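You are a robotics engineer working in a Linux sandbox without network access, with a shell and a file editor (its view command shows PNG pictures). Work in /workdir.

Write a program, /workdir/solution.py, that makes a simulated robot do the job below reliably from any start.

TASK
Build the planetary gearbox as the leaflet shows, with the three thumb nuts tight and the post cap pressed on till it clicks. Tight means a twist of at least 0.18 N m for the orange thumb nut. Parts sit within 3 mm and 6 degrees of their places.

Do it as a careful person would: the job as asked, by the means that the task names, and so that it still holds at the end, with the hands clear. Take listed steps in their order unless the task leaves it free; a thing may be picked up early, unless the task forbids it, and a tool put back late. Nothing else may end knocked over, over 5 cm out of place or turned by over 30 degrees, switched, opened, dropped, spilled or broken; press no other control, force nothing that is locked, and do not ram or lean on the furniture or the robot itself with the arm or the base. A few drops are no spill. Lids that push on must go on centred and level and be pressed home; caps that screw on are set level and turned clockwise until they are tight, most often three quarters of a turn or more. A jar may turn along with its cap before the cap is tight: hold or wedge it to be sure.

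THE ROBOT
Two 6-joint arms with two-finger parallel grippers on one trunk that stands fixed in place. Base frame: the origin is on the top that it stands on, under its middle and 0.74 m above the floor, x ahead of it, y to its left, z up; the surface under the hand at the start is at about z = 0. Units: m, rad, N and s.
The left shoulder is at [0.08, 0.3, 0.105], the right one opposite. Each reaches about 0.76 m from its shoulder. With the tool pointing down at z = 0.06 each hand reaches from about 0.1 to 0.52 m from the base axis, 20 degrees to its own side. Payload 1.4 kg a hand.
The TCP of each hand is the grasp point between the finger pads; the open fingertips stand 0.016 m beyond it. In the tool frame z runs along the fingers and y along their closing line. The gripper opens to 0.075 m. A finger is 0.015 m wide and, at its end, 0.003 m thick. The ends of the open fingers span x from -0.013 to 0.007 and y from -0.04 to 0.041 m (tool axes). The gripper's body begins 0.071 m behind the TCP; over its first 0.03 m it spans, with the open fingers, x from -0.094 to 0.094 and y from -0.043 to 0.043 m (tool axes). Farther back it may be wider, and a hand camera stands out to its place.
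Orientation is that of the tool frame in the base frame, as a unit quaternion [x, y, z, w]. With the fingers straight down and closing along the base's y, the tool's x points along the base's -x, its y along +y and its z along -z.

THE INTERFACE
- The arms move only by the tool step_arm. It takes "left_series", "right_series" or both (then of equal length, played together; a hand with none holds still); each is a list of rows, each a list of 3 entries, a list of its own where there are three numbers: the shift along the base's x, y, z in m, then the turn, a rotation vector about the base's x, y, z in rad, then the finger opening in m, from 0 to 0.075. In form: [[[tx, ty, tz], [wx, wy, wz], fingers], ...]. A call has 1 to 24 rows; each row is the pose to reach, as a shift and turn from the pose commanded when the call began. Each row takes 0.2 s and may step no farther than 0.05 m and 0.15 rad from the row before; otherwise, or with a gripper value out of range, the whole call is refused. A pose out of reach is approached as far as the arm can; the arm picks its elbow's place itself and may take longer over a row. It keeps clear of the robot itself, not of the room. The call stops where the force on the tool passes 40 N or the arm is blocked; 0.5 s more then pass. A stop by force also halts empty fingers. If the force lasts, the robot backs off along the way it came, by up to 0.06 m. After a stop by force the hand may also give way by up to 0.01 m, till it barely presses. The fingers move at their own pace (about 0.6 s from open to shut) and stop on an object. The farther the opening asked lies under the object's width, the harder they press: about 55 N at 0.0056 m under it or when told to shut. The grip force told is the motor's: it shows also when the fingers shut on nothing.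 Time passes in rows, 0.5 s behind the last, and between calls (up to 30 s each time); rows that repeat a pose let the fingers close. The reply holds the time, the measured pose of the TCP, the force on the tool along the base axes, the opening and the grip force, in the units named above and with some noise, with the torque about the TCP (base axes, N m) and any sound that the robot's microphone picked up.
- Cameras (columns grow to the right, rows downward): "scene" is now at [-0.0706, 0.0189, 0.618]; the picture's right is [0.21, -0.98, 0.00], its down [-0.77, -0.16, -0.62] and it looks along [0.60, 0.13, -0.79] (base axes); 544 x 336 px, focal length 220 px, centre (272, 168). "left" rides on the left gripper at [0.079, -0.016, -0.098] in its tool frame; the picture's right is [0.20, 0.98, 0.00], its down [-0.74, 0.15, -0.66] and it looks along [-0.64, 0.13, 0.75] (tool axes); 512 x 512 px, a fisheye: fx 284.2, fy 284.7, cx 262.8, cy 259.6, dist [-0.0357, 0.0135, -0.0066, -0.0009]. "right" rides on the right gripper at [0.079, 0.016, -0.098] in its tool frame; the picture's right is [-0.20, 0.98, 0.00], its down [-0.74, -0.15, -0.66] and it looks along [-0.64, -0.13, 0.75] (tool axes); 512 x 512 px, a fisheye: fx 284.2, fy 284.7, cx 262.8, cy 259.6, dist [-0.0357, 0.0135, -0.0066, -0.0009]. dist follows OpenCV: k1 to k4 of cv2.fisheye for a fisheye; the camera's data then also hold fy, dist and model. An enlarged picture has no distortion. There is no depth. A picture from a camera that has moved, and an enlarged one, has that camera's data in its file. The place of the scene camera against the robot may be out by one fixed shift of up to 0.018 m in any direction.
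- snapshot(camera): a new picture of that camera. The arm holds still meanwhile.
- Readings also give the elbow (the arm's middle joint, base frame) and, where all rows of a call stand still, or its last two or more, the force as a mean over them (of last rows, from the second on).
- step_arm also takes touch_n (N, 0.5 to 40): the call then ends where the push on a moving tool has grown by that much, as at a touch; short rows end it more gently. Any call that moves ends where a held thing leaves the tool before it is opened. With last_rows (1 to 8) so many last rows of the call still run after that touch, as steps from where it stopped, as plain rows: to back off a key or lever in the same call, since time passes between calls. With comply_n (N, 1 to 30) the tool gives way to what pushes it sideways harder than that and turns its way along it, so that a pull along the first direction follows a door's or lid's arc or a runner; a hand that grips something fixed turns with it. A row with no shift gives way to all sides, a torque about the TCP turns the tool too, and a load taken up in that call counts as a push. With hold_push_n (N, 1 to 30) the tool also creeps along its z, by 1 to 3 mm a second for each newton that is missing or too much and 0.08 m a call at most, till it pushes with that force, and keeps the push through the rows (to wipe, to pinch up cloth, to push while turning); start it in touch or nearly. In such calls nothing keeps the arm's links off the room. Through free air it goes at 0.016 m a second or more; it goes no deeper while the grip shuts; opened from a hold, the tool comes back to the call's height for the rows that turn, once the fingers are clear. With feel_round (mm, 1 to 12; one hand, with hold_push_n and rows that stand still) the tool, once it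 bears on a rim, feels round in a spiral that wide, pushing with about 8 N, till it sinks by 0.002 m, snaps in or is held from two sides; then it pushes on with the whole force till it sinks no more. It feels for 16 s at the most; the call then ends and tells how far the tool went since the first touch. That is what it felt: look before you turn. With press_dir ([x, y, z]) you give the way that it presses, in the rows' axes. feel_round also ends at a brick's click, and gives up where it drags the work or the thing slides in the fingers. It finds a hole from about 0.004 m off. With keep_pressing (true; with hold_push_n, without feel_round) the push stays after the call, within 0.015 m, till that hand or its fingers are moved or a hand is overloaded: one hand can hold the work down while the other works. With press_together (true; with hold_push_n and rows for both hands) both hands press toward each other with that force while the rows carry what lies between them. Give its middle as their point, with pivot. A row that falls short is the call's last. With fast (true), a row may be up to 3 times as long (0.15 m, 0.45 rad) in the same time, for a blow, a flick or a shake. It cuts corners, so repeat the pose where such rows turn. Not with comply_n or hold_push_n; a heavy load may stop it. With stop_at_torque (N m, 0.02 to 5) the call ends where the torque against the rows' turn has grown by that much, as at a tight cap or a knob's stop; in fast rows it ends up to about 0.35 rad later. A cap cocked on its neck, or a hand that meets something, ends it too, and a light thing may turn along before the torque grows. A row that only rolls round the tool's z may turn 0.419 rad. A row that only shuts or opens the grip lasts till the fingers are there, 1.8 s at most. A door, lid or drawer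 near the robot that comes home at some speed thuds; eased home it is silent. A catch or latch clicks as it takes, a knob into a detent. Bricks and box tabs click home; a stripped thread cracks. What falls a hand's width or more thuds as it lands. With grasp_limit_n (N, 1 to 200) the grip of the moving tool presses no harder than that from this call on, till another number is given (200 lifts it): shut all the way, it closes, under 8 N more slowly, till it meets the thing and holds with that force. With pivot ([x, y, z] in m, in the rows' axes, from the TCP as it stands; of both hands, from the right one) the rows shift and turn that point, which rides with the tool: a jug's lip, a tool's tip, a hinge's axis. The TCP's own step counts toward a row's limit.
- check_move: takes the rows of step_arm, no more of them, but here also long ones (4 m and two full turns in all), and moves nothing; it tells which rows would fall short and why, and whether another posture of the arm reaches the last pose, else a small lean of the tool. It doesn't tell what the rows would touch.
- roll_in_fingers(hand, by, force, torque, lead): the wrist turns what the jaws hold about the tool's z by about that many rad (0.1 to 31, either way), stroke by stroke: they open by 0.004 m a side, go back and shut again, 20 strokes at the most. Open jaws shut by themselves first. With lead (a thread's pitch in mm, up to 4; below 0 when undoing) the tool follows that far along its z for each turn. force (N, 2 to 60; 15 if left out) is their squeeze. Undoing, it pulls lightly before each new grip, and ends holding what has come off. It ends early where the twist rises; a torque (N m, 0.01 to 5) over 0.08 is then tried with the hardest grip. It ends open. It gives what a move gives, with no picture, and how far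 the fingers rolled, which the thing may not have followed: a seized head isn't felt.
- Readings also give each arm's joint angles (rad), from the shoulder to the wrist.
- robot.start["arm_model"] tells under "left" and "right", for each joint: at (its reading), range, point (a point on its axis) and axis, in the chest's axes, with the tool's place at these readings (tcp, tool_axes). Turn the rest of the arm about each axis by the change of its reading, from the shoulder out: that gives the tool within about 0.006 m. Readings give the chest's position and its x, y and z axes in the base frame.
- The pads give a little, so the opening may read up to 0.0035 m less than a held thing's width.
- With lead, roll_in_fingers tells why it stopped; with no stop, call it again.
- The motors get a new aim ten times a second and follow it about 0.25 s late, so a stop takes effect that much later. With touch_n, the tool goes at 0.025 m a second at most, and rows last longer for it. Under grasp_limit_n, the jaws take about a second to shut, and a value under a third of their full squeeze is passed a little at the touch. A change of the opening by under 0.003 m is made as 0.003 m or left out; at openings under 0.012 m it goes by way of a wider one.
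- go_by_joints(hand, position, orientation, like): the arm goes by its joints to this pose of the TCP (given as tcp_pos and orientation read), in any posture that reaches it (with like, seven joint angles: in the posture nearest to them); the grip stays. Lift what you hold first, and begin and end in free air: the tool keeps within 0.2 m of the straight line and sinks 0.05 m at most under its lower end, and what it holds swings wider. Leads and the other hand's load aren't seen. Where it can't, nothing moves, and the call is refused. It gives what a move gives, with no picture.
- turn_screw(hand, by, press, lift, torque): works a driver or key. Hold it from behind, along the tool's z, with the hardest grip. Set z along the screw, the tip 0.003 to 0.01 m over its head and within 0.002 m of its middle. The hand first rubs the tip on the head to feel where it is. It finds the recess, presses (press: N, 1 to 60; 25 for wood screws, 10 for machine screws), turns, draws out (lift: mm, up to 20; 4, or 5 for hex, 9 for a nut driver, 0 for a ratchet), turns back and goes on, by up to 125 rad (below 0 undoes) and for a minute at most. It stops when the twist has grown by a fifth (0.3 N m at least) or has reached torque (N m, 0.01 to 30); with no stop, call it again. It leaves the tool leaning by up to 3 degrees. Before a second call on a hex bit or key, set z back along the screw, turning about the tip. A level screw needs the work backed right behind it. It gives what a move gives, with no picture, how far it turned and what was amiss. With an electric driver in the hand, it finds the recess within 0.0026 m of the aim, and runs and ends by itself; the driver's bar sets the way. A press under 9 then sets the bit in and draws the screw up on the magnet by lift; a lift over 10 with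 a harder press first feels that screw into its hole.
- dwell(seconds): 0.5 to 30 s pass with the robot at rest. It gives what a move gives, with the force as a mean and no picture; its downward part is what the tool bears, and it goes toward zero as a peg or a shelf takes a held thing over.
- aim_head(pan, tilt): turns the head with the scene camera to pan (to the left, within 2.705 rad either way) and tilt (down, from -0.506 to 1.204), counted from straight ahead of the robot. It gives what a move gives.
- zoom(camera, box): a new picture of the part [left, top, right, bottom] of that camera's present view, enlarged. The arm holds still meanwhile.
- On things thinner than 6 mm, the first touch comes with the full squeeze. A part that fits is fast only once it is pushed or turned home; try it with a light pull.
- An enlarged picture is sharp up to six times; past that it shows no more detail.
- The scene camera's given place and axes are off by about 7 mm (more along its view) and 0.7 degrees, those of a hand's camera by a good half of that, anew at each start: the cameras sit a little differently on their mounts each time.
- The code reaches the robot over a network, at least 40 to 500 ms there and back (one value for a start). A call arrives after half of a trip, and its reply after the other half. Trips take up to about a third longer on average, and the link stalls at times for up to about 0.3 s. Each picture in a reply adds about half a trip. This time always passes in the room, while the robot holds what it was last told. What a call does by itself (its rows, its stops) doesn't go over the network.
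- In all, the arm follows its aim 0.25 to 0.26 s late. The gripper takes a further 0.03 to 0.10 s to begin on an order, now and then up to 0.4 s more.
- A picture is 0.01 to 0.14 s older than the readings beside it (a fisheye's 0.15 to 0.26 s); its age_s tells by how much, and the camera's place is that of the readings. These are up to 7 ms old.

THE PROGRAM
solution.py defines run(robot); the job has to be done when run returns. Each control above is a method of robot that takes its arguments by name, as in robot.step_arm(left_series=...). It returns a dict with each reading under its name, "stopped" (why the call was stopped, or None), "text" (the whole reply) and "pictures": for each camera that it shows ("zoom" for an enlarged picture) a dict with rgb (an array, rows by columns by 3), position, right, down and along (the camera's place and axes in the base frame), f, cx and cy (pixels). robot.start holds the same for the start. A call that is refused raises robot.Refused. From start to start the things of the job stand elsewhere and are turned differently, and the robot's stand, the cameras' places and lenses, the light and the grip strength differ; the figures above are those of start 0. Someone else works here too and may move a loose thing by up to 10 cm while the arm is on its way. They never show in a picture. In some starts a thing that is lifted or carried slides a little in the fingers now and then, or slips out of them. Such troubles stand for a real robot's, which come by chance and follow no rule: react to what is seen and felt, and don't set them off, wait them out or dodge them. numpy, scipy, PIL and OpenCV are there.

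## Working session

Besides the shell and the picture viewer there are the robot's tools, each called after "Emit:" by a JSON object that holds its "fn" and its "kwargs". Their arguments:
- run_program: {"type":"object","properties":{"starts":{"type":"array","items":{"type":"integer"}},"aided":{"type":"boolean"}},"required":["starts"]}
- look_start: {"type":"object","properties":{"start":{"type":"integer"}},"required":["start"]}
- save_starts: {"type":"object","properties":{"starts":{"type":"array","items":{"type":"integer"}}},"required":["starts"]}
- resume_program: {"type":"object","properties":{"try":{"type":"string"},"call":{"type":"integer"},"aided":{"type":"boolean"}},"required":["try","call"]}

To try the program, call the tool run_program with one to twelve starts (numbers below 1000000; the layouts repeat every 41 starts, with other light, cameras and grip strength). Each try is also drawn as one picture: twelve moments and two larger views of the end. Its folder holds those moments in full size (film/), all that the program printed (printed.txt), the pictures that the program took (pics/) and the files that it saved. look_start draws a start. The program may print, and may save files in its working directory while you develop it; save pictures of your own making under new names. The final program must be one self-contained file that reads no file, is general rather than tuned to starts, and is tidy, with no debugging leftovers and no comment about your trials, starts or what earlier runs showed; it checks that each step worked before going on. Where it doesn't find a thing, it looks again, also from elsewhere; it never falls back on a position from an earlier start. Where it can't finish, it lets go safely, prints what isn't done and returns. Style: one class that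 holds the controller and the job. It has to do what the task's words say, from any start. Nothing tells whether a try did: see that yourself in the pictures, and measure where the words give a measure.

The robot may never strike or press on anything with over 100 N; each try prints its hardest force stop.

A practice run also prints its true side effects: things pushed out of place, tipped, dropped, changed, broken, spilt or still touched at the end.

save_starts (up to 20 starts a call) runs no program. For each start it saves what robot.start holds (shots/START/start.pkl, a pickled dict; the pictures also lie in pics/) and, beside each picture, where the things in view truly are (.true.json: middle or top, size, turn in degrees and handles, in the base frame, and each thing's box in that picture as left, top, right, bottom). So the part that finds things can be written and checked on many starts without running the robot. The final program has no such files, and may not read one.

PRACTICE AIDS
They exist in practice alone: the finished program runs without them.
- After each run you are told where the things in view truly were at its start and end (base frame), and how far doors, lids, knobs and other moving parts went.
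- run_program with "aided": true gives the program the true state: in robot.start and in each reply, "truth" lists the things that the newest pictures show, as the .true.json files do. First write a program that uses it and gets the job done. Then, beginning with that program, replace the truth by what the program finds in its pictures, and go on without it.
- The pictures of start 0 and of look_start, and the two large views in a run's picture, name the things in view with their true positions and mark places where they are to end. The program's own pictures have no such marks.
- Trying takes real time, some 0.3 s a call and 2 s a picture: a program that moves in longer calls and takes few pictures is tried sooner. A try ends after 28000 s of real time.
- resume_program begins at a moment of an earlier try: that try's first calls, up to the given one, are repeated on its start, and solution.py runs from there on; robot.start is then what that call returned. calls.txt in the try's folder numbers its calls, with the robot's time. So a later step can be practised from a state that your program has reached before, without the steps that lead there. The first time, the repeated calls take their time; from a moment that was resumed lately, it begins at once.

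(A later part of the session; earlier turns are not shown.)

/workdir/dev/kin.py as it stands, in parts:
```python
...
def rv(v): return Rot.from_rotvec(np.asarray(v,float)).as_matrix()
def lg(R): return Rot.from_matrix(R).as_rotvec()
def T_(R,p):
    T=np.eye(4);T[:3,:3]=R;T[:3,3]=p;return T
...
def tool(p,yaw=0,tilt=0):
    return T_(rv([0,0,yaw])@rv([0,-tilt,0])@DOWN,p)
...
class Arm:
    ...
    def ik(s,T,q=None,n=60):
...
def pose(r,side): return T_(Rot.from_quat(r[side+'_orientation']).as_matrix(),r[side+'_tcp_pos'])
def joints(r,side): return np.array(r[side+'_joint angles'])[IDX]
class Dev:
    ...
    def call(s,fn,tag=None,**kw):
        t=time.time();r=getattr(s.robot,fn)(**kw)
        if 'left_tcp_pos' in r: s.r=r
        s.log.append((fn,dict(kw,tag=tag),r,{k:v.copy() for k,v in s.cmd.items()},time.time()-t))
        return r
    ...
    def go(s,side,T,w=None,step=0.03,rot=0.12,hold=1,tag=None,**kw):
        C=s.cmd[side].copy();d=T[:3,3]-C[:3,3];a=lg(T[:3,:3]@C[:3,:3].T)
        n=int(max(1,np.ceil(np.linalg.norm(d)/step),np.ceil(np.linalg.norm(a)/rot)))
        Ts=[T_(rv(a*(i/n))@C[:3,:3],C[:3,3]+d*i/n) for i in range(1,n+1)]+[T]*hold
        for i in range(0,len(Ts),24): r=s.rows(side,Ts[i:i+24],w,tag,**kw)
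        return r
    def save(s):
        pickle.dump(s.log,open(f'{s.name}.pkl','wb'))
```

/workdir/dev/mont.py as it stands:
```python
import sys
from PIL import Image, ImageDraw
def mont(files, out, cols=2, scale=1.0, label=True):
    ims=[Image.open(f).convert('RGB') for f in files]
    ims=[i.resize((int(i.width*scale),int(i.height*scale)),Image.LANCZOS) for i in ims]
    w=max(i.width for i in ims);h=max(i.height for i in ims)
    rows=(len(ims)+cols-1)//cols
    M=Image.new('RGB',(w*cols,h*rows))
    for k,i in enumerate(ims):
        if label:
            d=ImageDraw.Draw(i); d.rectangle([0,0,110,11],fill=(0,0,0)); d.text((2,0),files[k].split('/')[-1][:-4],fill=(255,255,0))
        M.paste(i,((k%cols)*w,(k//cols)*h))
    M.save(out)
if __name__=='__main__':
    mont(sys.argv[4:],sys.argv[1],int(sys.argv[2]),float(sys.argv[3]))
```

View /tmp/m.png

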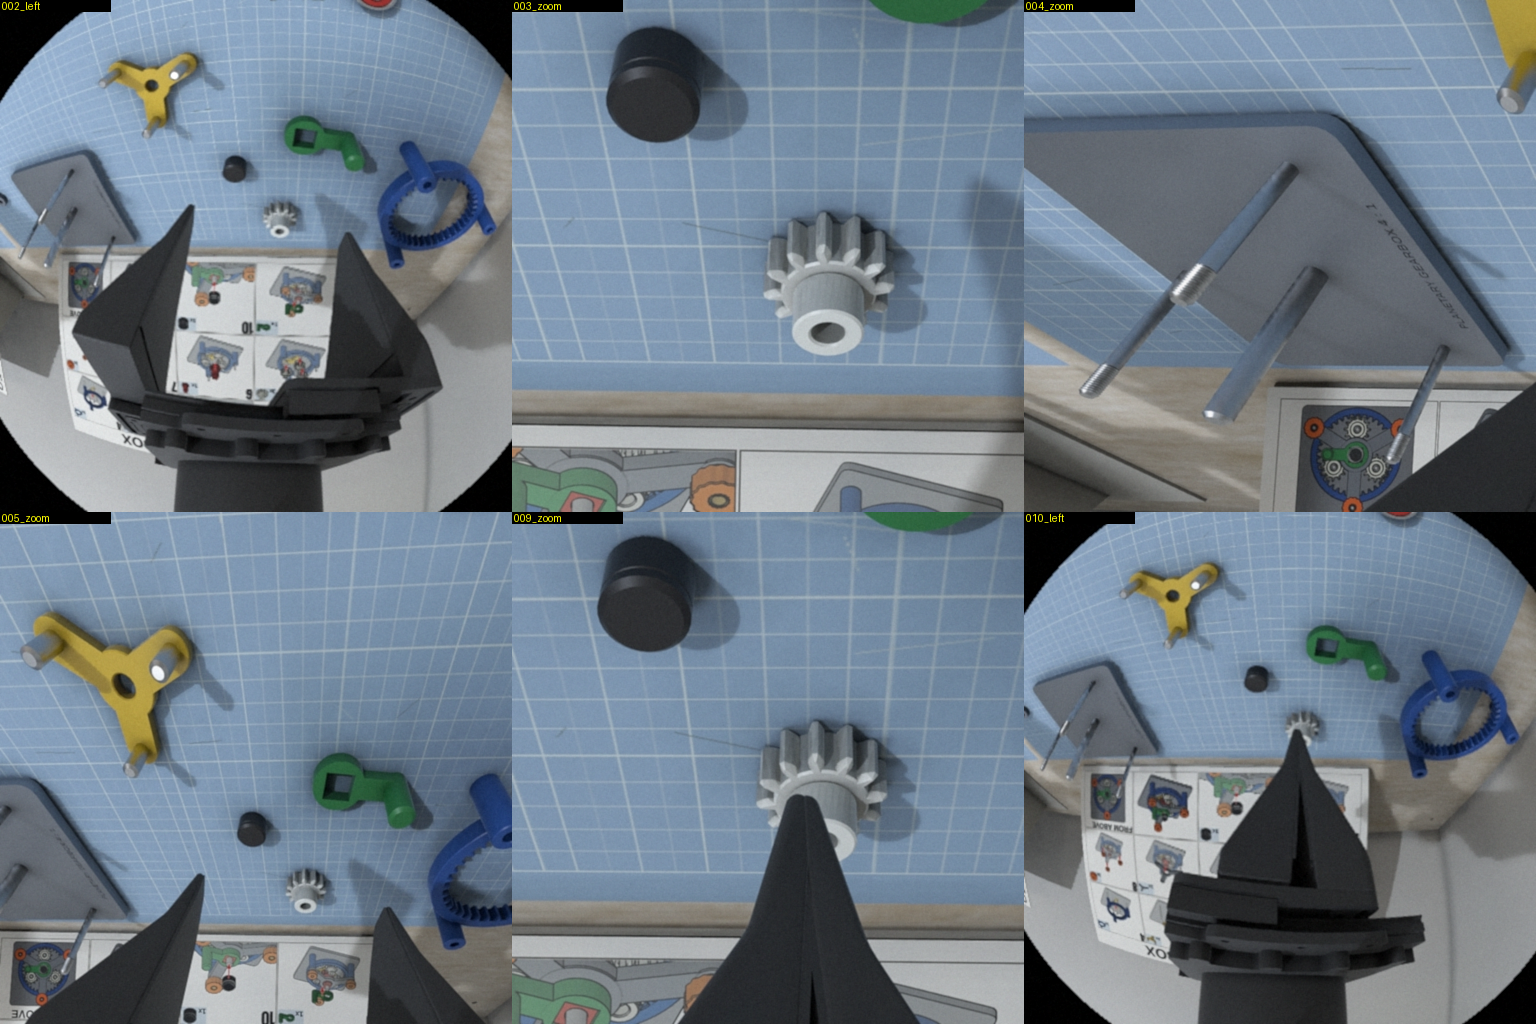

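```bash
cd /workdir; cat >> dev/kin.py <<'EOF'
def campose(p):
    R=Rot.from_matrix(np.array([p['right'],p['down'],p['along']]).T).as_matrix()
    return T_(R,p['position'])
def proj(p,Pc):
    Pc=np.atleast_2d(Pc)
    if p.get('model')=='fisheye':
        r=np.hypot(Pc[:,0],Pc[:,1])+1e-12; th=np.arctan2(r,Pc[:,2]); k=p['dist']
        d=th*(1+k[0]*th**2+k[1]*th**4+k[2]*th**6+k[3]*th**8)/r
        return np.c_[p['f']*Pc[:,0]*d+p['cx'],p['fy']*Pc[:,1]*d+p['cy']]
    return np.c_[p['f']*Pc[:,0]/Pc[:,2]+p['cx'],p['f']*Pc[:,1]/Pc[:,2]+p['cy']]
def inv(T): return T_(T[:3,:3].T,-T[:3,:3].T@T[:3,3])
def xf(T,P): return np.asarray(P)@T[:3,:3].T+T[:3,3]
def unproj(p,uv):
    uv=np.atleast_2d(np.asarray(uv,float))
    if p.get('model')=='fisheye':
        x=(uv[:,0]-p['cx'])/p['f'];y=(uv[:,1]-p['cy'])/p['fy'];d=np.hypot(x,y)+1e-12;th=d.copy();k=p['dist']
        for i in range(8): th=d/(1+k[0]*th**2+k[1]*th**4+k[2]*th**6+k[3]*th**8)
        return np.c_[x/d*np.sin(th),y/d*np.sin(th),np.cos(th)]
    v=np.c_[(uv[:,0]-p['cx'])/p['f'],(uv[:,1]-p['cy'])/p['f'],np.ones(len(uv))]
    return v/np.linalg.norm(v,axis=1)[:,None]
EOF
cat > solution.py <<'EOF'
import sys,os; sys.path.insert(0,'/workdir/dev')
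from kin import *
import cv2
def run(robot):
    d=Dev(robot,'exp')
    parts={'carrier':(0.286,0.167,0.012,'left',0.055),'ring':(0.396,0.404,0.022,'left',0.085),'planet':(0.433,0.251,0.013,'left',0.035),'crank':(0.343,0.282,0.015,'left',0.05),
      'cap':(0.374,0.212,0.008,'left',0.035),'bearing':(0.22,0.308,0.005,'left',0.035),'nut':(0.207,0.027,0.008,'left',0.035),'sun':(0.15,-0.02,0.025,'left',0.045),'base':(0.408,0.011,0.03,'left',0.11),
      'cover':(0.331,-0.175,0.004,'right',0.085),'base2':(0.408,0.011,0.03,'right',0.11)}
    X={s:inv(pose(d.r,s))@campose(robot.start['pictures'][s]) for s in ('left','right')}
    last='left'
    for name,(x,y,z,side,rad) in parts.items():
        if side!=last:
            d.go(last,tool([0.30,0.3,0.13],0,0.2)); last=side
        a=d.arm[side]; P=np.array([x,y,z]); az=np.arctan2(y-a.pt[0][1],x-a.pt[0][0])
        for dy,tilt,lean in ((0,0.0,0),(0,0.5,0),(1.2,0.1,0.15),(-1.2,0.1,-0.15),(0,0.0,1)):
            best=None
            for dist in (0.0,0.02,0.04,0.06):
              for extra in (0,0.15,0.3):
                if best is not None: break
                T=tool([0,0,0],az+dy,tilt); 
                T[:3,:3]=rv(np.array([np.sin(az),-np.cos(az),0])*(extra+(abs(lean) if lean!=1 else 0)))@T[:3,:3]
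                C=T@X[side]
                v=unproj(robot.start['pictures'][side],[[270,150 if lean!=1 else 60]])[0]; w=C[:3,:3]@v
                h=(0.115 if 'base' in name else 0.075)+dist
                cz=h+C[2,3]; c=P-w*(cz-z)/-w[2]
                T[:3,3]=c-C[:3,3]
                q,ok=a.ik(T,joints(d.r,side))
                if ok and T[0,3]<0.42 and np.hypot(*(c[:2]-a.pt[0][:2]))>0.13: best=T
            if best is None: print('skip',name,dy,tilt); continue
            U=d.cmd[side].copy(); U[2,3]=max(U[2,3],0.115)
            if np.linalg.norm(U[:2,3]-best[:2,3])>0.03:
                d.go(side,U,hold=0); U=best.copy(); U[2,3]=max(U[2,3],0.115); d.go(side,U,hold=0)
            r=d.go(side,best,hold=2,tag=name)
            if r['stopped']: print(name,r['stopped'])
            p=d.call('snapshot',camera=side,tag=name)['pictures'][side]
            Pc=xf(inv(campose(p)),P); u=proj(p,Pc)[0]; s=284*(rad+0.015)/np.linalg.norm(Pc)
            box=[max(0,int(u[0]-s)),max(0,int(u[1]-s)),min(512,int(u[0]+s)),min(512,int(u[1]+s))]
            d.call('zoom',camera=side,box=box,tag=name)
    d.save()
EOF
```

```text
(no output)
```

Emit:
{"fn": "run_program", "kwargs": {"starts": [0]}}

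```text
start 0: the program ran to its end; ended at 260 s after 205 calls; force stops 0; side effects: none; picture: runs/004_start0/film.png
truly, at the start (base frame, m): gearbox base middle [0.408, 0.011, 0.045], turned -179.0 degrees; sealed bearing middle [0.22, 0.308, 0.005], turned -121.0 degrees; planet carrier middle [0.286, 0.167, 0.016], turned -156.0 degrees; ring gear middle [0.396, 0.404, 0.024], turned 6.0 degrees; planet gear middle [0.433, 0.251, 0.014], turned 36.0 degrees; planet gear middle [0.074, 0.157, 0.014], turned 63.0 degrees; planet gear middle [0.247, 0.473, 0.014], turned -177.0 degrees; sun gear middle [0.15, -0.02, 0.025], turned -165.0 degrees; three-armed cover middle [0.331, -0.175, 0.004], turned -172.0 degrees; hand crank middle [0.343, 0.282, 0.018], turned 84.0 degrees; orange thumb nut middle [0.207, 0.027, 0.008], turned -112.0 degrees; orange thumb nut middle [0.114, -0.171, 0.008], turned 164.0 degrees; orange thumb nut middle [0.185, 0.083, 0.008], turned 62.0 degrees; post cap middle [0.374, 0.212, 0.008], turned 122.0 degrees; driver module middle [0.395, -0.283, 0.019], turned -90.0 degrees; yellow fuse middle [0.395, -0.348, 0.017], turned -90.0 degrees
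truly, at the end (base frame, m): gearbox base middle [0.408, 0.011, 0.045], turned -179.0 degrees; sealed bearing middle [0.22, 0.308, 0.005], turned -121.0 degrees; planet carrier middle [0.286, 0.167, 0.016], turned -156.0 degrees; ring gear middle [0.396, 0.404, 0.024], turned 6.0 degrees; planet gear middle [0.433, 0.251, 0.014], turned 36.0 degrees; planet gear middle [0.074, 0.157, 0.014], turned 63.0 degrees; planet gear middle [0.247, 0.473, 0.014], turned -177.0 degrees; sun gear middle [0.15, -0.02, 0.025], turned -165.0 degrees; three-armed cover middle [0.331, -0.175, 0.004], turned -172.0 degrees; hand crank middle [0.343, 0.282, 0.018], turned 84.0 degrees; orange thumb nut middle [0.207, 0.027, 0.008], turned -112.0 degrees; orange thumb nut middle [0.114, -0.171, 0.008], turned 164.0 degrees; orange thumb nut middle [0.185, 0.083, 0.008], turned 62.0 degrees; post cap middle [0.374, 0.212, 0.008], turned 122.0 degrees; leaflet middle [0.604, 0.122, 0.133], turned -90.0 degrees; driver module middle [0.395, -0.283, 0.019], turned -90.0 degrees
skip ring 0 0.0
skip planet 0 0.0
skip bearing 0 0.0
skip bearing 0 0.5
skip bearing -1.2 0.1
skip base 0 0.0
skip base2 0 0.0
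```

```bash
cd /workdir; python3 - <<'EOF'
import pickle,sys
sys.path.insert(0,'dev')
from mont import mont
L=pickle.load(open('runs/004_start0/exp.pkl','rb'))
from collections import defaultdict
G=defaultdict(list)
for i,(fn,kw,r,cmd,dt) in enumerate(L):
    if fn=='zoom': G[kw['tag']].append(i)
print(dict(G))
f=lambda I:[f'runs/004_start0/pics/{i:03d}_zoom.png' for i in I]
mont(f(G['carrier'][:3]+G['ring'][:3]),'/tmp/m.png',3)
mont(f(G['planet'][1:4]+G['sun'][1:2]+G['sun'][3:5]),'/tmp/m2.png',3)
mont(f(G['crank'][:3]+G['cap'][1:2]+G['nut'][1:2]+G['bearing'][:1]),'/tmp/m3.png',3)
mont(f(G['cover'][:3]+G['base'][:1]+G['base'][2:3]+G['base2'][3:4]),'/tmp/m4.png',3)
EOF
```

```text
{'carrier': [5, 8, 11, 16, 21], 'ring': [26, 29, 32, 37], 'planet': [42, 45, 48, 53], 'crank': [58, 61, 64, 69, 74], 'cap': [79, 84, 87, 92, 97], 'bearing': [102, 107], 'nut': [112, 117, 120, 125, 130], 'sun': [135, 138, 141, 146, 151], 'base': [156, 159, 162, 165], 'cover': [171, 176, 179, 184, 189], 'base2': [194, 197, 202, 205]}Traceback (most recent call last):
  File "<stdin>", line 11, in <module>
  File "/workdir/dev/mont.py", line 4, in mont
    ims=[Image.open(f).convert('RGB') for f in files]
         ~~~~~~~~~~^^^
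    fp = builtins.open(filename, "rb")
FileNotFoundError: [Errno 2] No such file or directory: 'runs/004_start0/pics/008_zoom.png'
```

View /tmp/m.png

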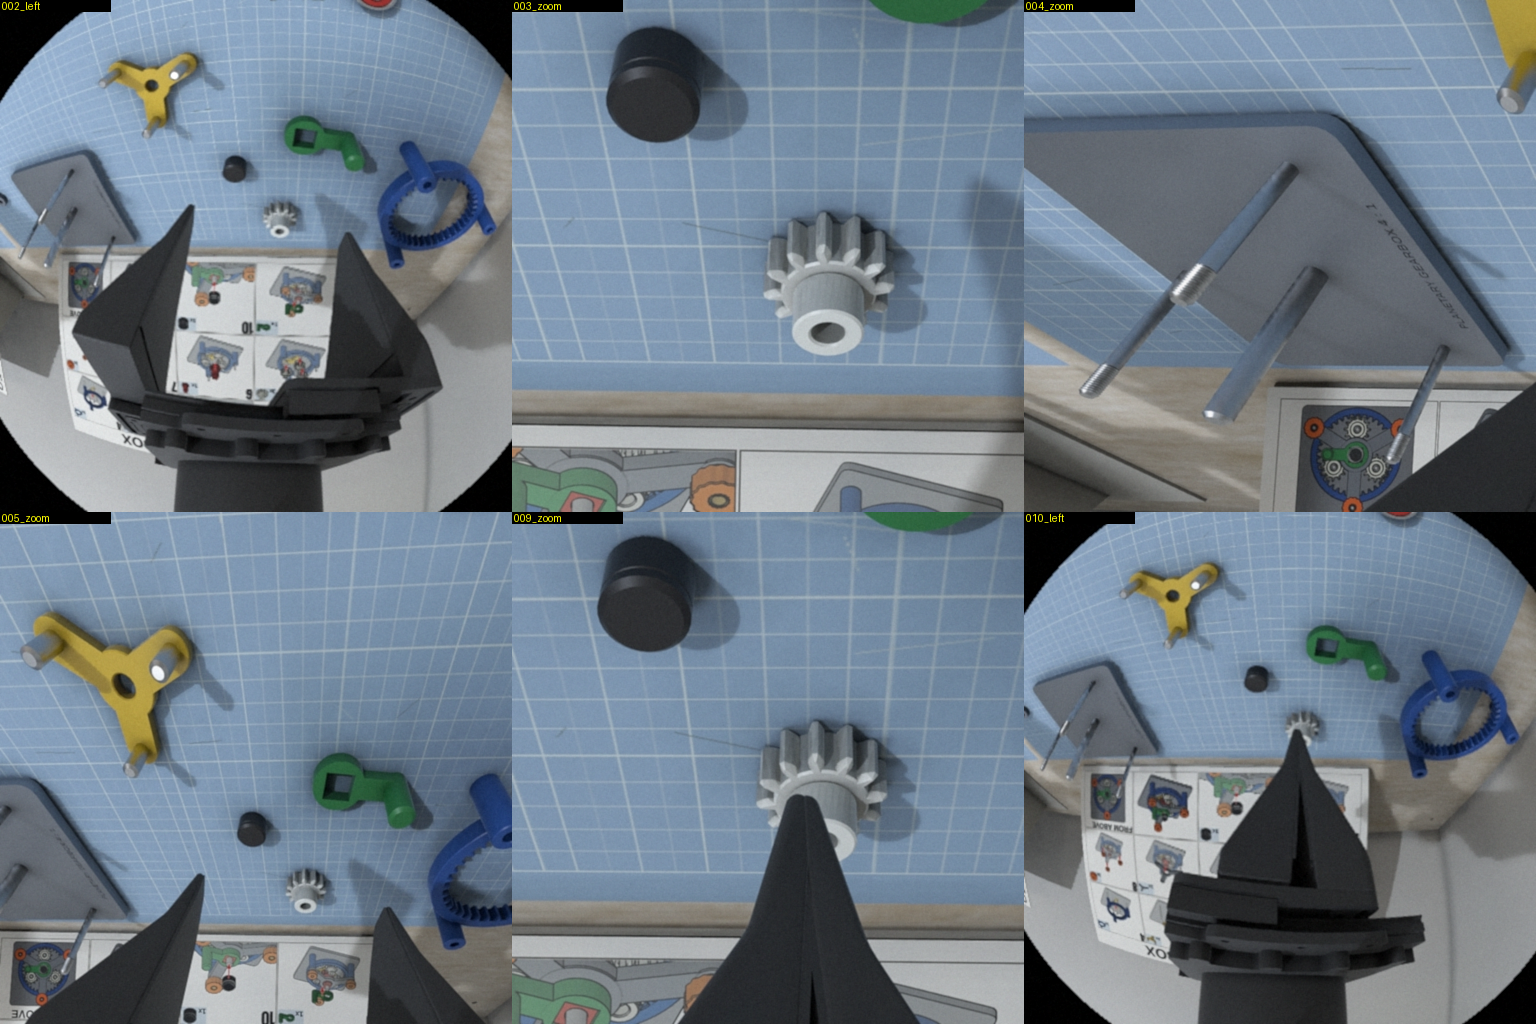

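View /tmp/m2.png

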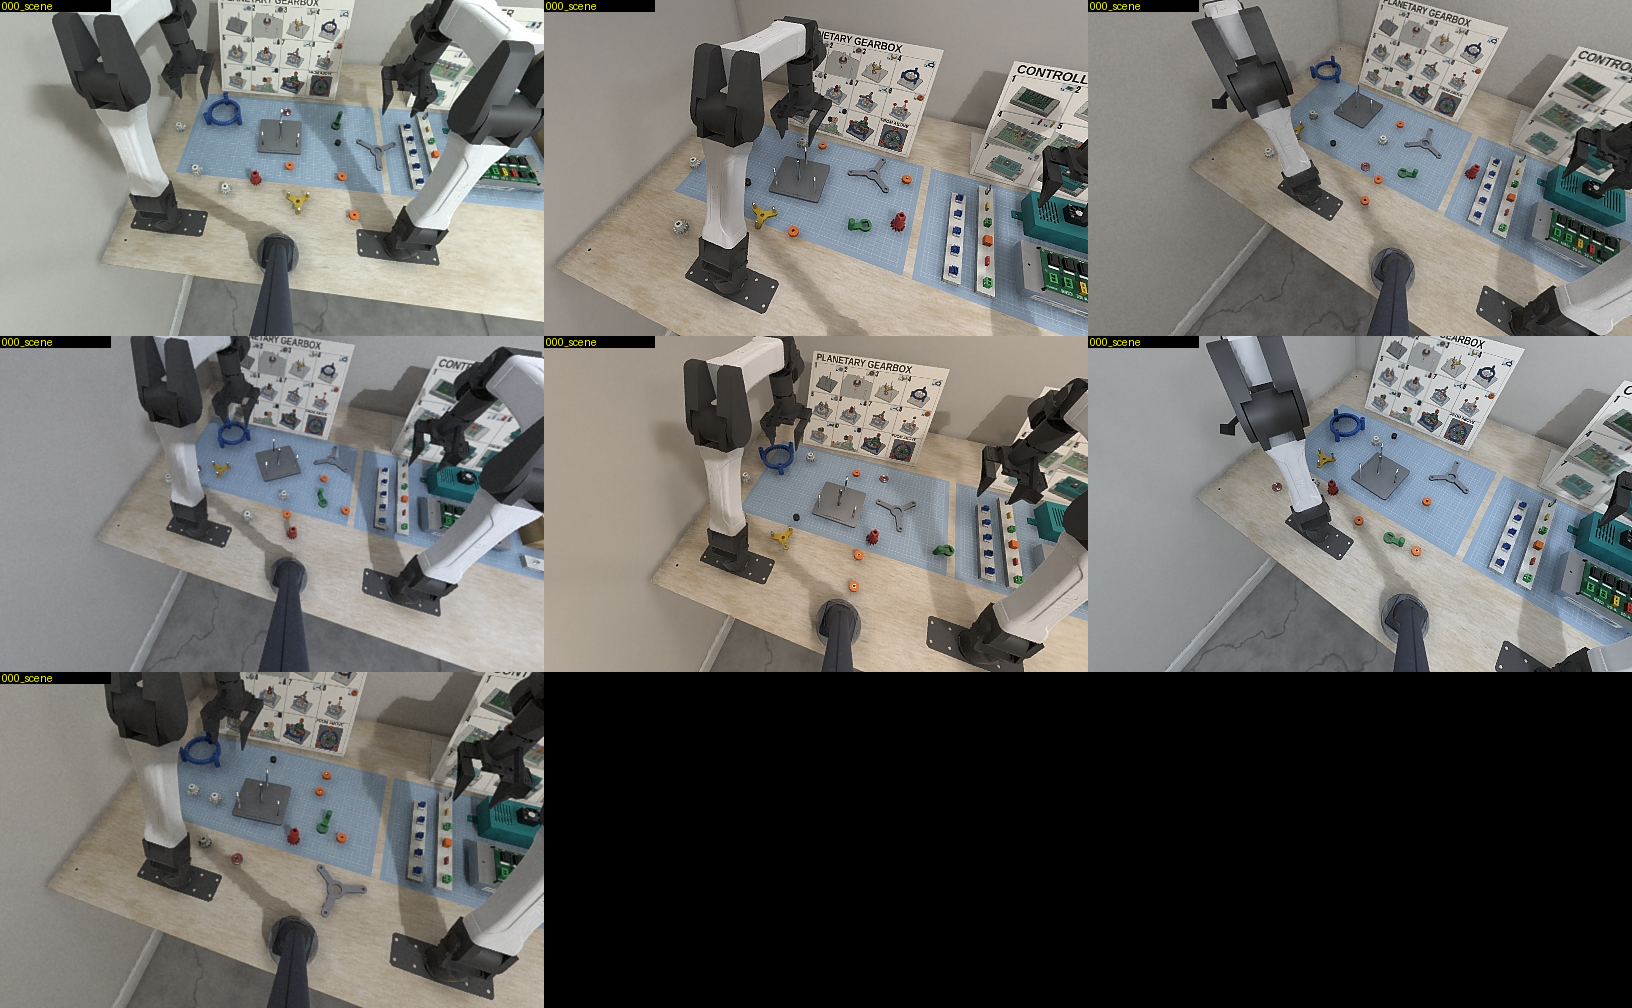

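View /tmp/m3.png

```text
The path /tmp/m3.png does not exist. Please provide a valid path.
```

View /tmp/m4.png

```text
The path /tmp/m4.png does not exist. Please provide a valid path.
```

```bash
cd /workdir; cat >> dev/mont.py <<'EOF'
def monta(ims,out='/tmp/m.png',cols=3,scale=1.0,labels=None,flip=False):
    import numpy as np
    ims=[Image.fromarray(np.ascontiguousarray(i[::-1,::-1] if flip else i)) for i in ims]
    if scale!=1: ims=[i.resize((int(i.width*scale),int(i.height*scale)),Image.LANCZOS) for i in ims]
    w=max(i.width for i in ims);h=max(i.height for i in ims)
    rows=(len(ims)+cols-1)//cols
    M=Image.new('RGB',(w*cols,h*rows))
    for k,i in enumerate(ims):
        if labels is not None:
            d=ImageDraw.Draw(i); t=str(labels[k]); d.rectangle([0,0,6*len(t)+4,11],fill=(0,0,0)); d.text((2,0),t,fill=(255,255,0))
        M.paste(i,((k%cols)*w,(k//cols)*h))
    M.save(out)
EOF
rm -f /tmp/m*.png; python3 - <<'EOF'
import pickle,sys
sys.path.insert(0,'dev')
from mont import monta
L=pickle.load(open('runs/004_start0/exp.pkl','rb'))
from collections import defaultdict
G=defaultdict(list)
for i,(fn,kw,r,cmd,dt) in enumerate(L):
    if fn=='zoom': G[kw['tag']].append(i)
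def m(I,o): monta([L[i][2]['pictures']['zoom']['rgb'] for i in I],o,3,labels=I,flip=True)
m(G['carrier'][1:2]+G['ring'][1:2]+G['planet'][3:4]+G['sun'][1:2]+G['sun'][4:5]+G['crank'][1:2],'/tmp/m.png')
m(G['cap'][1:2]+G['nut'][1:2]+G['bearing'][:1]+G['cover'][1:2]+G['base'][:1]+G['base2'][3:4],'/tmp/m2.png')
EOF
```

```text
(no output)
```

View /tmp/m.png

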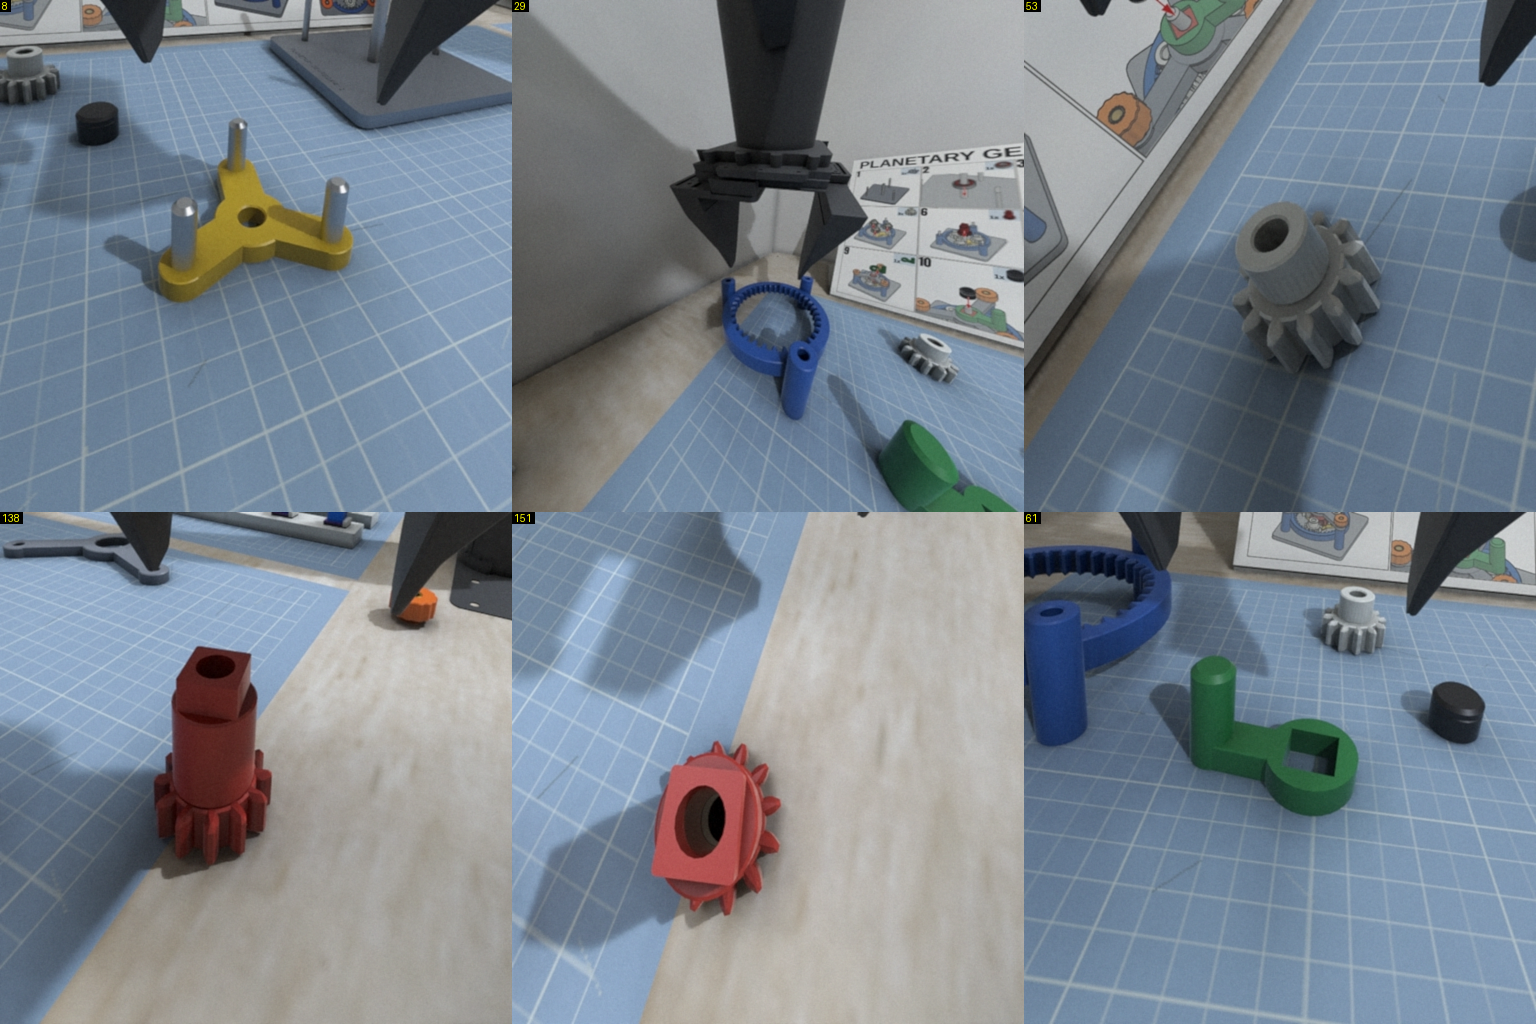

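View /tmp/m2.png

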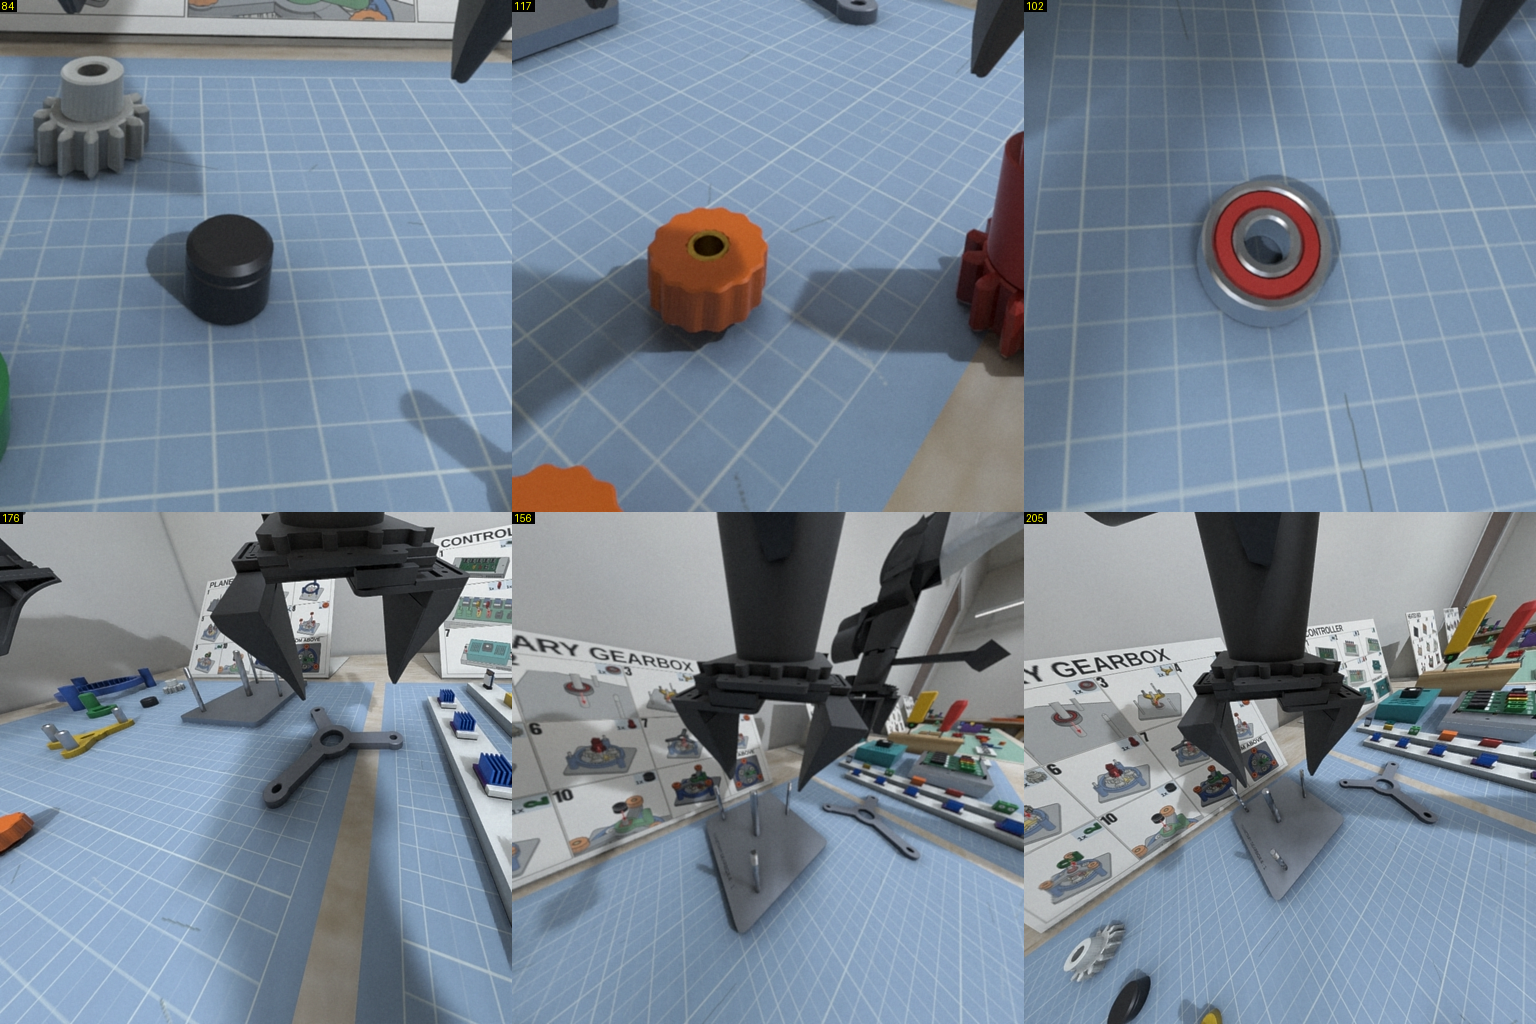

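```bash
cd /workdir; cat > dev/grid.py <<'EOF'
import numpy as np, cv2
from kin import *
from scipy.optimize import least_squares
def ridges(p):
    im=p['rgb'].astype(np.float32)
    g=cv2.GaussianBlur(im[...,0]+im[...,1],(0,0),1.0)
    sm=cv2.GaussianBlur(im,(0,0),3)
    blue=((sm[...,2]/(sm[...,0]+1)>1.18)&(sm[...,2]/(sm[...,0]+1)<1.9)&(sm[...,1]>70)).astype(np.uint8)
    blue=cv2.erode(blue,np.ones((7,7)))>0
    gx=cv2.Sobel(g,-1,1,0,ksize=3)/8;gy=cv2.Sobel(g,-1,0,1,ksize=3)/8
    xx=cv2.Sobel(g,-1,2,0,ksize=3)/4;yy=cv2.Sobel(g,-1,0,2,ksize=3)/4;xy=cv2.Sobel(g,-1,1,1,ksize=3)/4
    tr=(xx+yy)/2;df=np.hypot((xx-yy)/2,xy);l1=tr-df;l2=tr+df
    a=0.5*np.arctan2(2*xy,xx-yy)+np.pi/2;nx=np.cos(a);ny=np.sin(a)
    t=-(gx*nx+gy*ny)/np.minimum(l1,-1e-3)
    m=blue&(l1<-2.0)&(np.abs(l2)<-0.3*l1)&(np.abs(t)<0.5)
    y,x=np.nonzero(m)
    uv=np.c_[x+t[m]*nx[m],y+t[m]*ny[m]]+PIX
    return uv,np.c_[-ny[m],nx[m]],-l1[m],np.c_[nx[m],ny[m]]
PIX=0.5
def gridpose(p,T0,pitch=0.01,hr=0.03):
    uv,tg,st,nn=ridges(p)
    if len(uv)<300: return None
    v=unproj(p,uv);v2=unproj(p,uv+tg);n=np.cross(v,v2);n/=np.linalg.norm(n,axis=1)[:,None]
    R=T0[:3,:3]
    ok=(v@R.T)[:,2]<-0.4; uv,v,n,st,nn=uv[ok],v[ok],n[ok],st[ok],nn[ok]
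    if len(uv)<300: return None
    for s in (0.2,0.1,0.06,0.04,0.04):
        for it in range(3):
            N=n@R.T;k=(np.abs(N[:,1])<np.abs(N[:,0])).astype(int)   # line runs along axis k
            r=N[np.arange(len(N)),k];E=np.eye(3)[k];J=np.cross(N,E);w=np.exp(-(r/s)**2)*np.minimum(st,8)
            R=rv(-np.linalg.solve(J.T@(J*w[:,None]),J.T@(w*r)))@R
    good=np.abs(r)<0.1; uv,v,k,st,nn=uv[good],v[good],k[good],st[good],nn[good]
    W=v@R.T;G=W[:,:2]/-W[:,2:3];c=G[np.arange(len(G)),1-k]
    cen=np.median(G,0);near=np.exp(-np.sum((G-cen)**2,1)/0.35**2)
    hs=T0[2,3]+np.arange(-hr,hr,0.0004)
    F=np.array([[np.sum((near*np.exp(2j*np.pi*c*h/pitch))[k==a]) for a in (1,0)] for h in hs])
    i=np.argmax(np.abs(F).sum(1));pos=np.r_[-np.angle(F[i])/2/np.pi*pitch,hs[i]]
    vn=unproj(p,uv+nn)
    for rad in (0.3,0.5,0.8,1.2,3,3):
        def res(x,px=True):
            Rx=rv(x[:3])@R;W=v@Rx.T;G2=(pos+x[3:])[:2]+W[:,:2]/-W[:,2:3]*(pos[2]+x[5]);c=G2[np.arange(len(G2)),1-k]
            return ((c/pitch+0.5)%1-0.5)*pitch/sc if px else c
        W2=vn@R.T;W=v@R.T;sc=np.abs((W2[:,:2]/-W2[:,2:3]-W[:,:2]/-W[:,2:3])[np.arange(len(G)),1-k])*pos[2]+1e-5
        use=(np.linalg.norm(G-cen,axis=1)<rad)&(sc<0.0016)
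        if use.sum()<100: continue
        o=least_squares(lambda x:res(x)[use],np.zeros(6),loss='cauchy',f_scale=0.3,x_scale=[1,1,1,.2,.2,.2])
        R=rv(o.x[:3])@R;pos=pos+o.x[3:]
    e=res(np.zeros(6));c=res(np.zeros(6),False);idx=np.round(c/pitch).astype(int)
    sh=[]
    for a in (1,0):
        sc5=[np.mean(st[(k==a)&(idx%5==j)&use]) if ((k==a)&(idx%5==j)&use).any() else 0 for j in range(5)]
        sh.append(int(np.argmax(sc5)))
    pos[:2]-=np.array(sh)*pitch
    return T_(R,pos),np.mean(np.abs(e[use])<0.5),use.sum()
EOF
python3 - <<'EOF'
import sys;sys.path.insert(0,'dev')
from grid import *
L=pickle.load(open('runs/004_start0/exp.pkl','rb'))
out={}
for i,(fn,kw,r,cmd,dt) in enumerate(L):
    if fn=='snapshot':
        p=r['pictures'][kw['camera']];T0=campose(p)
        g=gridpose(p,T0)
        if g is None: print(i,None);continue
        T,fr,n=g; out[i]=g
        print(i,kw['tag'],f'{fr:.2f}',n,'dpos mod50',np.round(((T[:2,3]-T0[:2,3])*1e3+25)%50-25,1),np.round((T[2,3]-T0[2,3])*1e3,1),'rot',np.round(np.degrees(lg(T[:3,:3]@T0[:3,:3].T)),2))
pickle.dump(out,open('data/grid004.pkl','wb'))
EOF
```

```text
4 carrier 0.91 6432 dpos mod50 [ 13.6 -24.5] -6.9 rot [-1.3  -4.49 -2.48]
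7 carrier 0.89 5005 dpos mod50 [ 16.4 -24.3] -1.9 rot [-0.35 -4.92 -1.62]
10 carrier 0.93 5550 dpos mod50 [ 12.9 -21.8] -2.4 rot [ 0.45 -4.94 -2.23]
15 carrier 0.91 5519 dpos mod50 [13.5 22.6] 0.8 rot [-1.52 -4.25 -1.88]
20 carrier 0.91 5921 dpos mod50 [ 14.  -24.1] -6.5 rot [-1.13 -4.55 -2.49]
25 ring 0.90 2217 dpos mod50 [ 13.3 -14.4] -4.6 rot [ 1.98 -3.94 -2.11]
28 ring 0.90 1825 dpos mod50 [ 14.5 -15.7] -0.9 rot [ 2.73 -3.63 -1.77]
31 ring 0.92 2252 dpos mod50 [ 10.1 -16.5] -0.7 rot [ 3.03 -3.35 -2.31]
36 ring 0.92 2812 dpos mod50 [ 14.8 -17.7] 1.4 rot [ 1.58 -4.06 -1.95]
41 planet 0.89 3591 dpos mod50 [ 15.5 -19.7] -2.9 rot [ 0.74 -4.66 -2.1 ]
44 planet 0.86 2538 dpos mod50 [ 15.9 -20.5] 2.9 rot [ 1.67 -4.49 -1.25]
47 planet 0.89 3994 dpos mod50 [ 12.1 -19.1] 1.7 rot [ 2.32 -4.4  -1.63]
52 planet 0.91 4168 dpos mod50 [ 13.7 -22.7] 4.6 rot [ 0.52 -4.6  -1.66]
57 crank 0.89 5512 dpos mod50 [ 14.1 -19.5] -6.5 rot [ 0.51 -4.67 -2.52]
60 crank 0.88 4194 dpos mod50 [ 16.2 -19.1] -1.4 rot [ 1.56 -4.58 -1.63]
63 crank 0.91 5836 dpos mod50 [ 11.7 -18.4] -0.9 rot [ 1.94 -4.28 -2.29]
68 crank 0.89 5325 dpos mod50 [ 15.1 -22.2] 0.9 rot [ 0.13 -4.56 -1.98]
73 crank 0.89 4755 dpos mod50 [ 15.  -19.2] -4.4 rot [ 0.74 -4.63 -2.36]
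78 cap 0.89 4939 dpos mod50 [ 14.7 -20.9] -6.1 rot [-0.44 -4.7  -2.3 ]
83 cap 0.86 3960 dpos mod50 [ 16.6 -21.2] -0.3 rot [ 0.69 -4.88 -1.6 ]
86 cap 0.93 5349 dpos mod50 [ 12.1 -20.5] -0.7 rot [ 1.2  -4.68 -2.29]
91 cap 0.90 5381 dpos mod50 [ 14.7 -24.1] 1.2 rot [-0.5  -4.52 -1.92]
96 cap 0.87 3114 dpos mod50 [ 15.4 -21.6] -2.8 rot [ 0.34 -4.84 -2.21]
101 bearing 0.88 4228 dpos mod50 [ 12.  -15.4] -3.0 rot [ 2.57 -3.8  -1.97]
106 bearing 0.92 5602 dpos mod50 [ 13.5 -17.3] -7.1 rot [ 0.94 -4.52 -2.18]
111 nut 0.92 3561 dpos mod50 [11.  20.7] -9.3 rot [-2.63 -3.37 -2.21]
116 nut 0.91 2349 dpos mod50 [12.4 19.7] -3.3 rot [-2.24 -4.36 -1.62]
119 nut 0.90 4156 dpos mod50 [11.  23.8] -4.6 rot [-1.7  -4.44 -2.24]
124 nut 0.92 3721 dpos mod50 [ 8.9 18.5] -0.3 rot [-2.73 -3.1  -2.05]
129 nut 0.93 4525 dpos mod50 [11. 20.] -10.1 rot [-2.46 -3.45 -2.41]
134 sun 0.87 2471 dpos mod50 [ 8.5 18.9] -11.5 rot [-2.93 -2.77 -2.47]
137 sun 0.90 1446 dpos mod50 [10.7 18.6] -5.0 rot [-2.62 -3.81 -1.56]
140 sun 0.83 1624 dpos mod50 [ 9.6 22. ] -6.5 rot [-2.22 -4.15 -2.2 ]
145 sun 0.93 2463 dpos mod50 [ 7.1 18.1] -2.1 rot [-3.04 -2.42 -2.  ]
150 sun 0.89 3103 dpos mod50 [ 8.5 18.3] -11.5 rot [-2.83 -2.77 -2.45]
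155 base 0.89 3140 dpos mod50 [15.  23.4] -3.9 rot [-0.94 -4.61 -1.91]
158 base 0.88 2741 dpos mod50 [15.4 23.6] -1.6 rot [-0.72 -4.76 -1.57]
161 base 0.91 3305 dpos mod50 [12.2 24.4] -2.4 rot [-0.43 -4.67 -2.27]
164 base 0.88 2851 dpos mod50 [13.2 21.7] 2.0 rot [-1.32 -4.13 -1.79]
170 cover 0.87 4719 dpos mod50 [ 10.3 -14. ] -2.6 rot [-0.4  -2.85 -0.34]
175 cover 0.88 3731 dpos mod50 [ 11.9 -14.4] -1.9 rot [ 0.03 -2.62 -0.89]
178 cover 0.90 4767 dpos mod50 [13.  22.4] 2.6 rot [ 0.04 -3.03 -0.93]
183 cover 0.90 4336 dpos mod50 [ 12.4 -11.9] -0.4 rot [-0.07 -2.75 -0.37]
188 cover 0.88 4114 dpos mod50 [ 11.1 -24.4] -2.9 rot [-0.64 -2.77 -0.54]
193 base2 0.92 3979 dpos mod50 [  9.9 -12.9] -1.8 rot [ 0.39 -2.58 -0.64]
196 base2 0.92 3654 dpos mod50 [ 10.6 -13.2] -1.3 rot [ 0.47 -2.25 -0.87]
201 base2 0.91 3585 dpos mod50 [ 13.3 -15.9] 3.2 rot [ 0.46 -2.97 -0.9 ]
204 base2 0.92 4412 dpos mod50 [10.1 -9. ] -1.5 rot [ 0.6  -2.47 -0.39]
```

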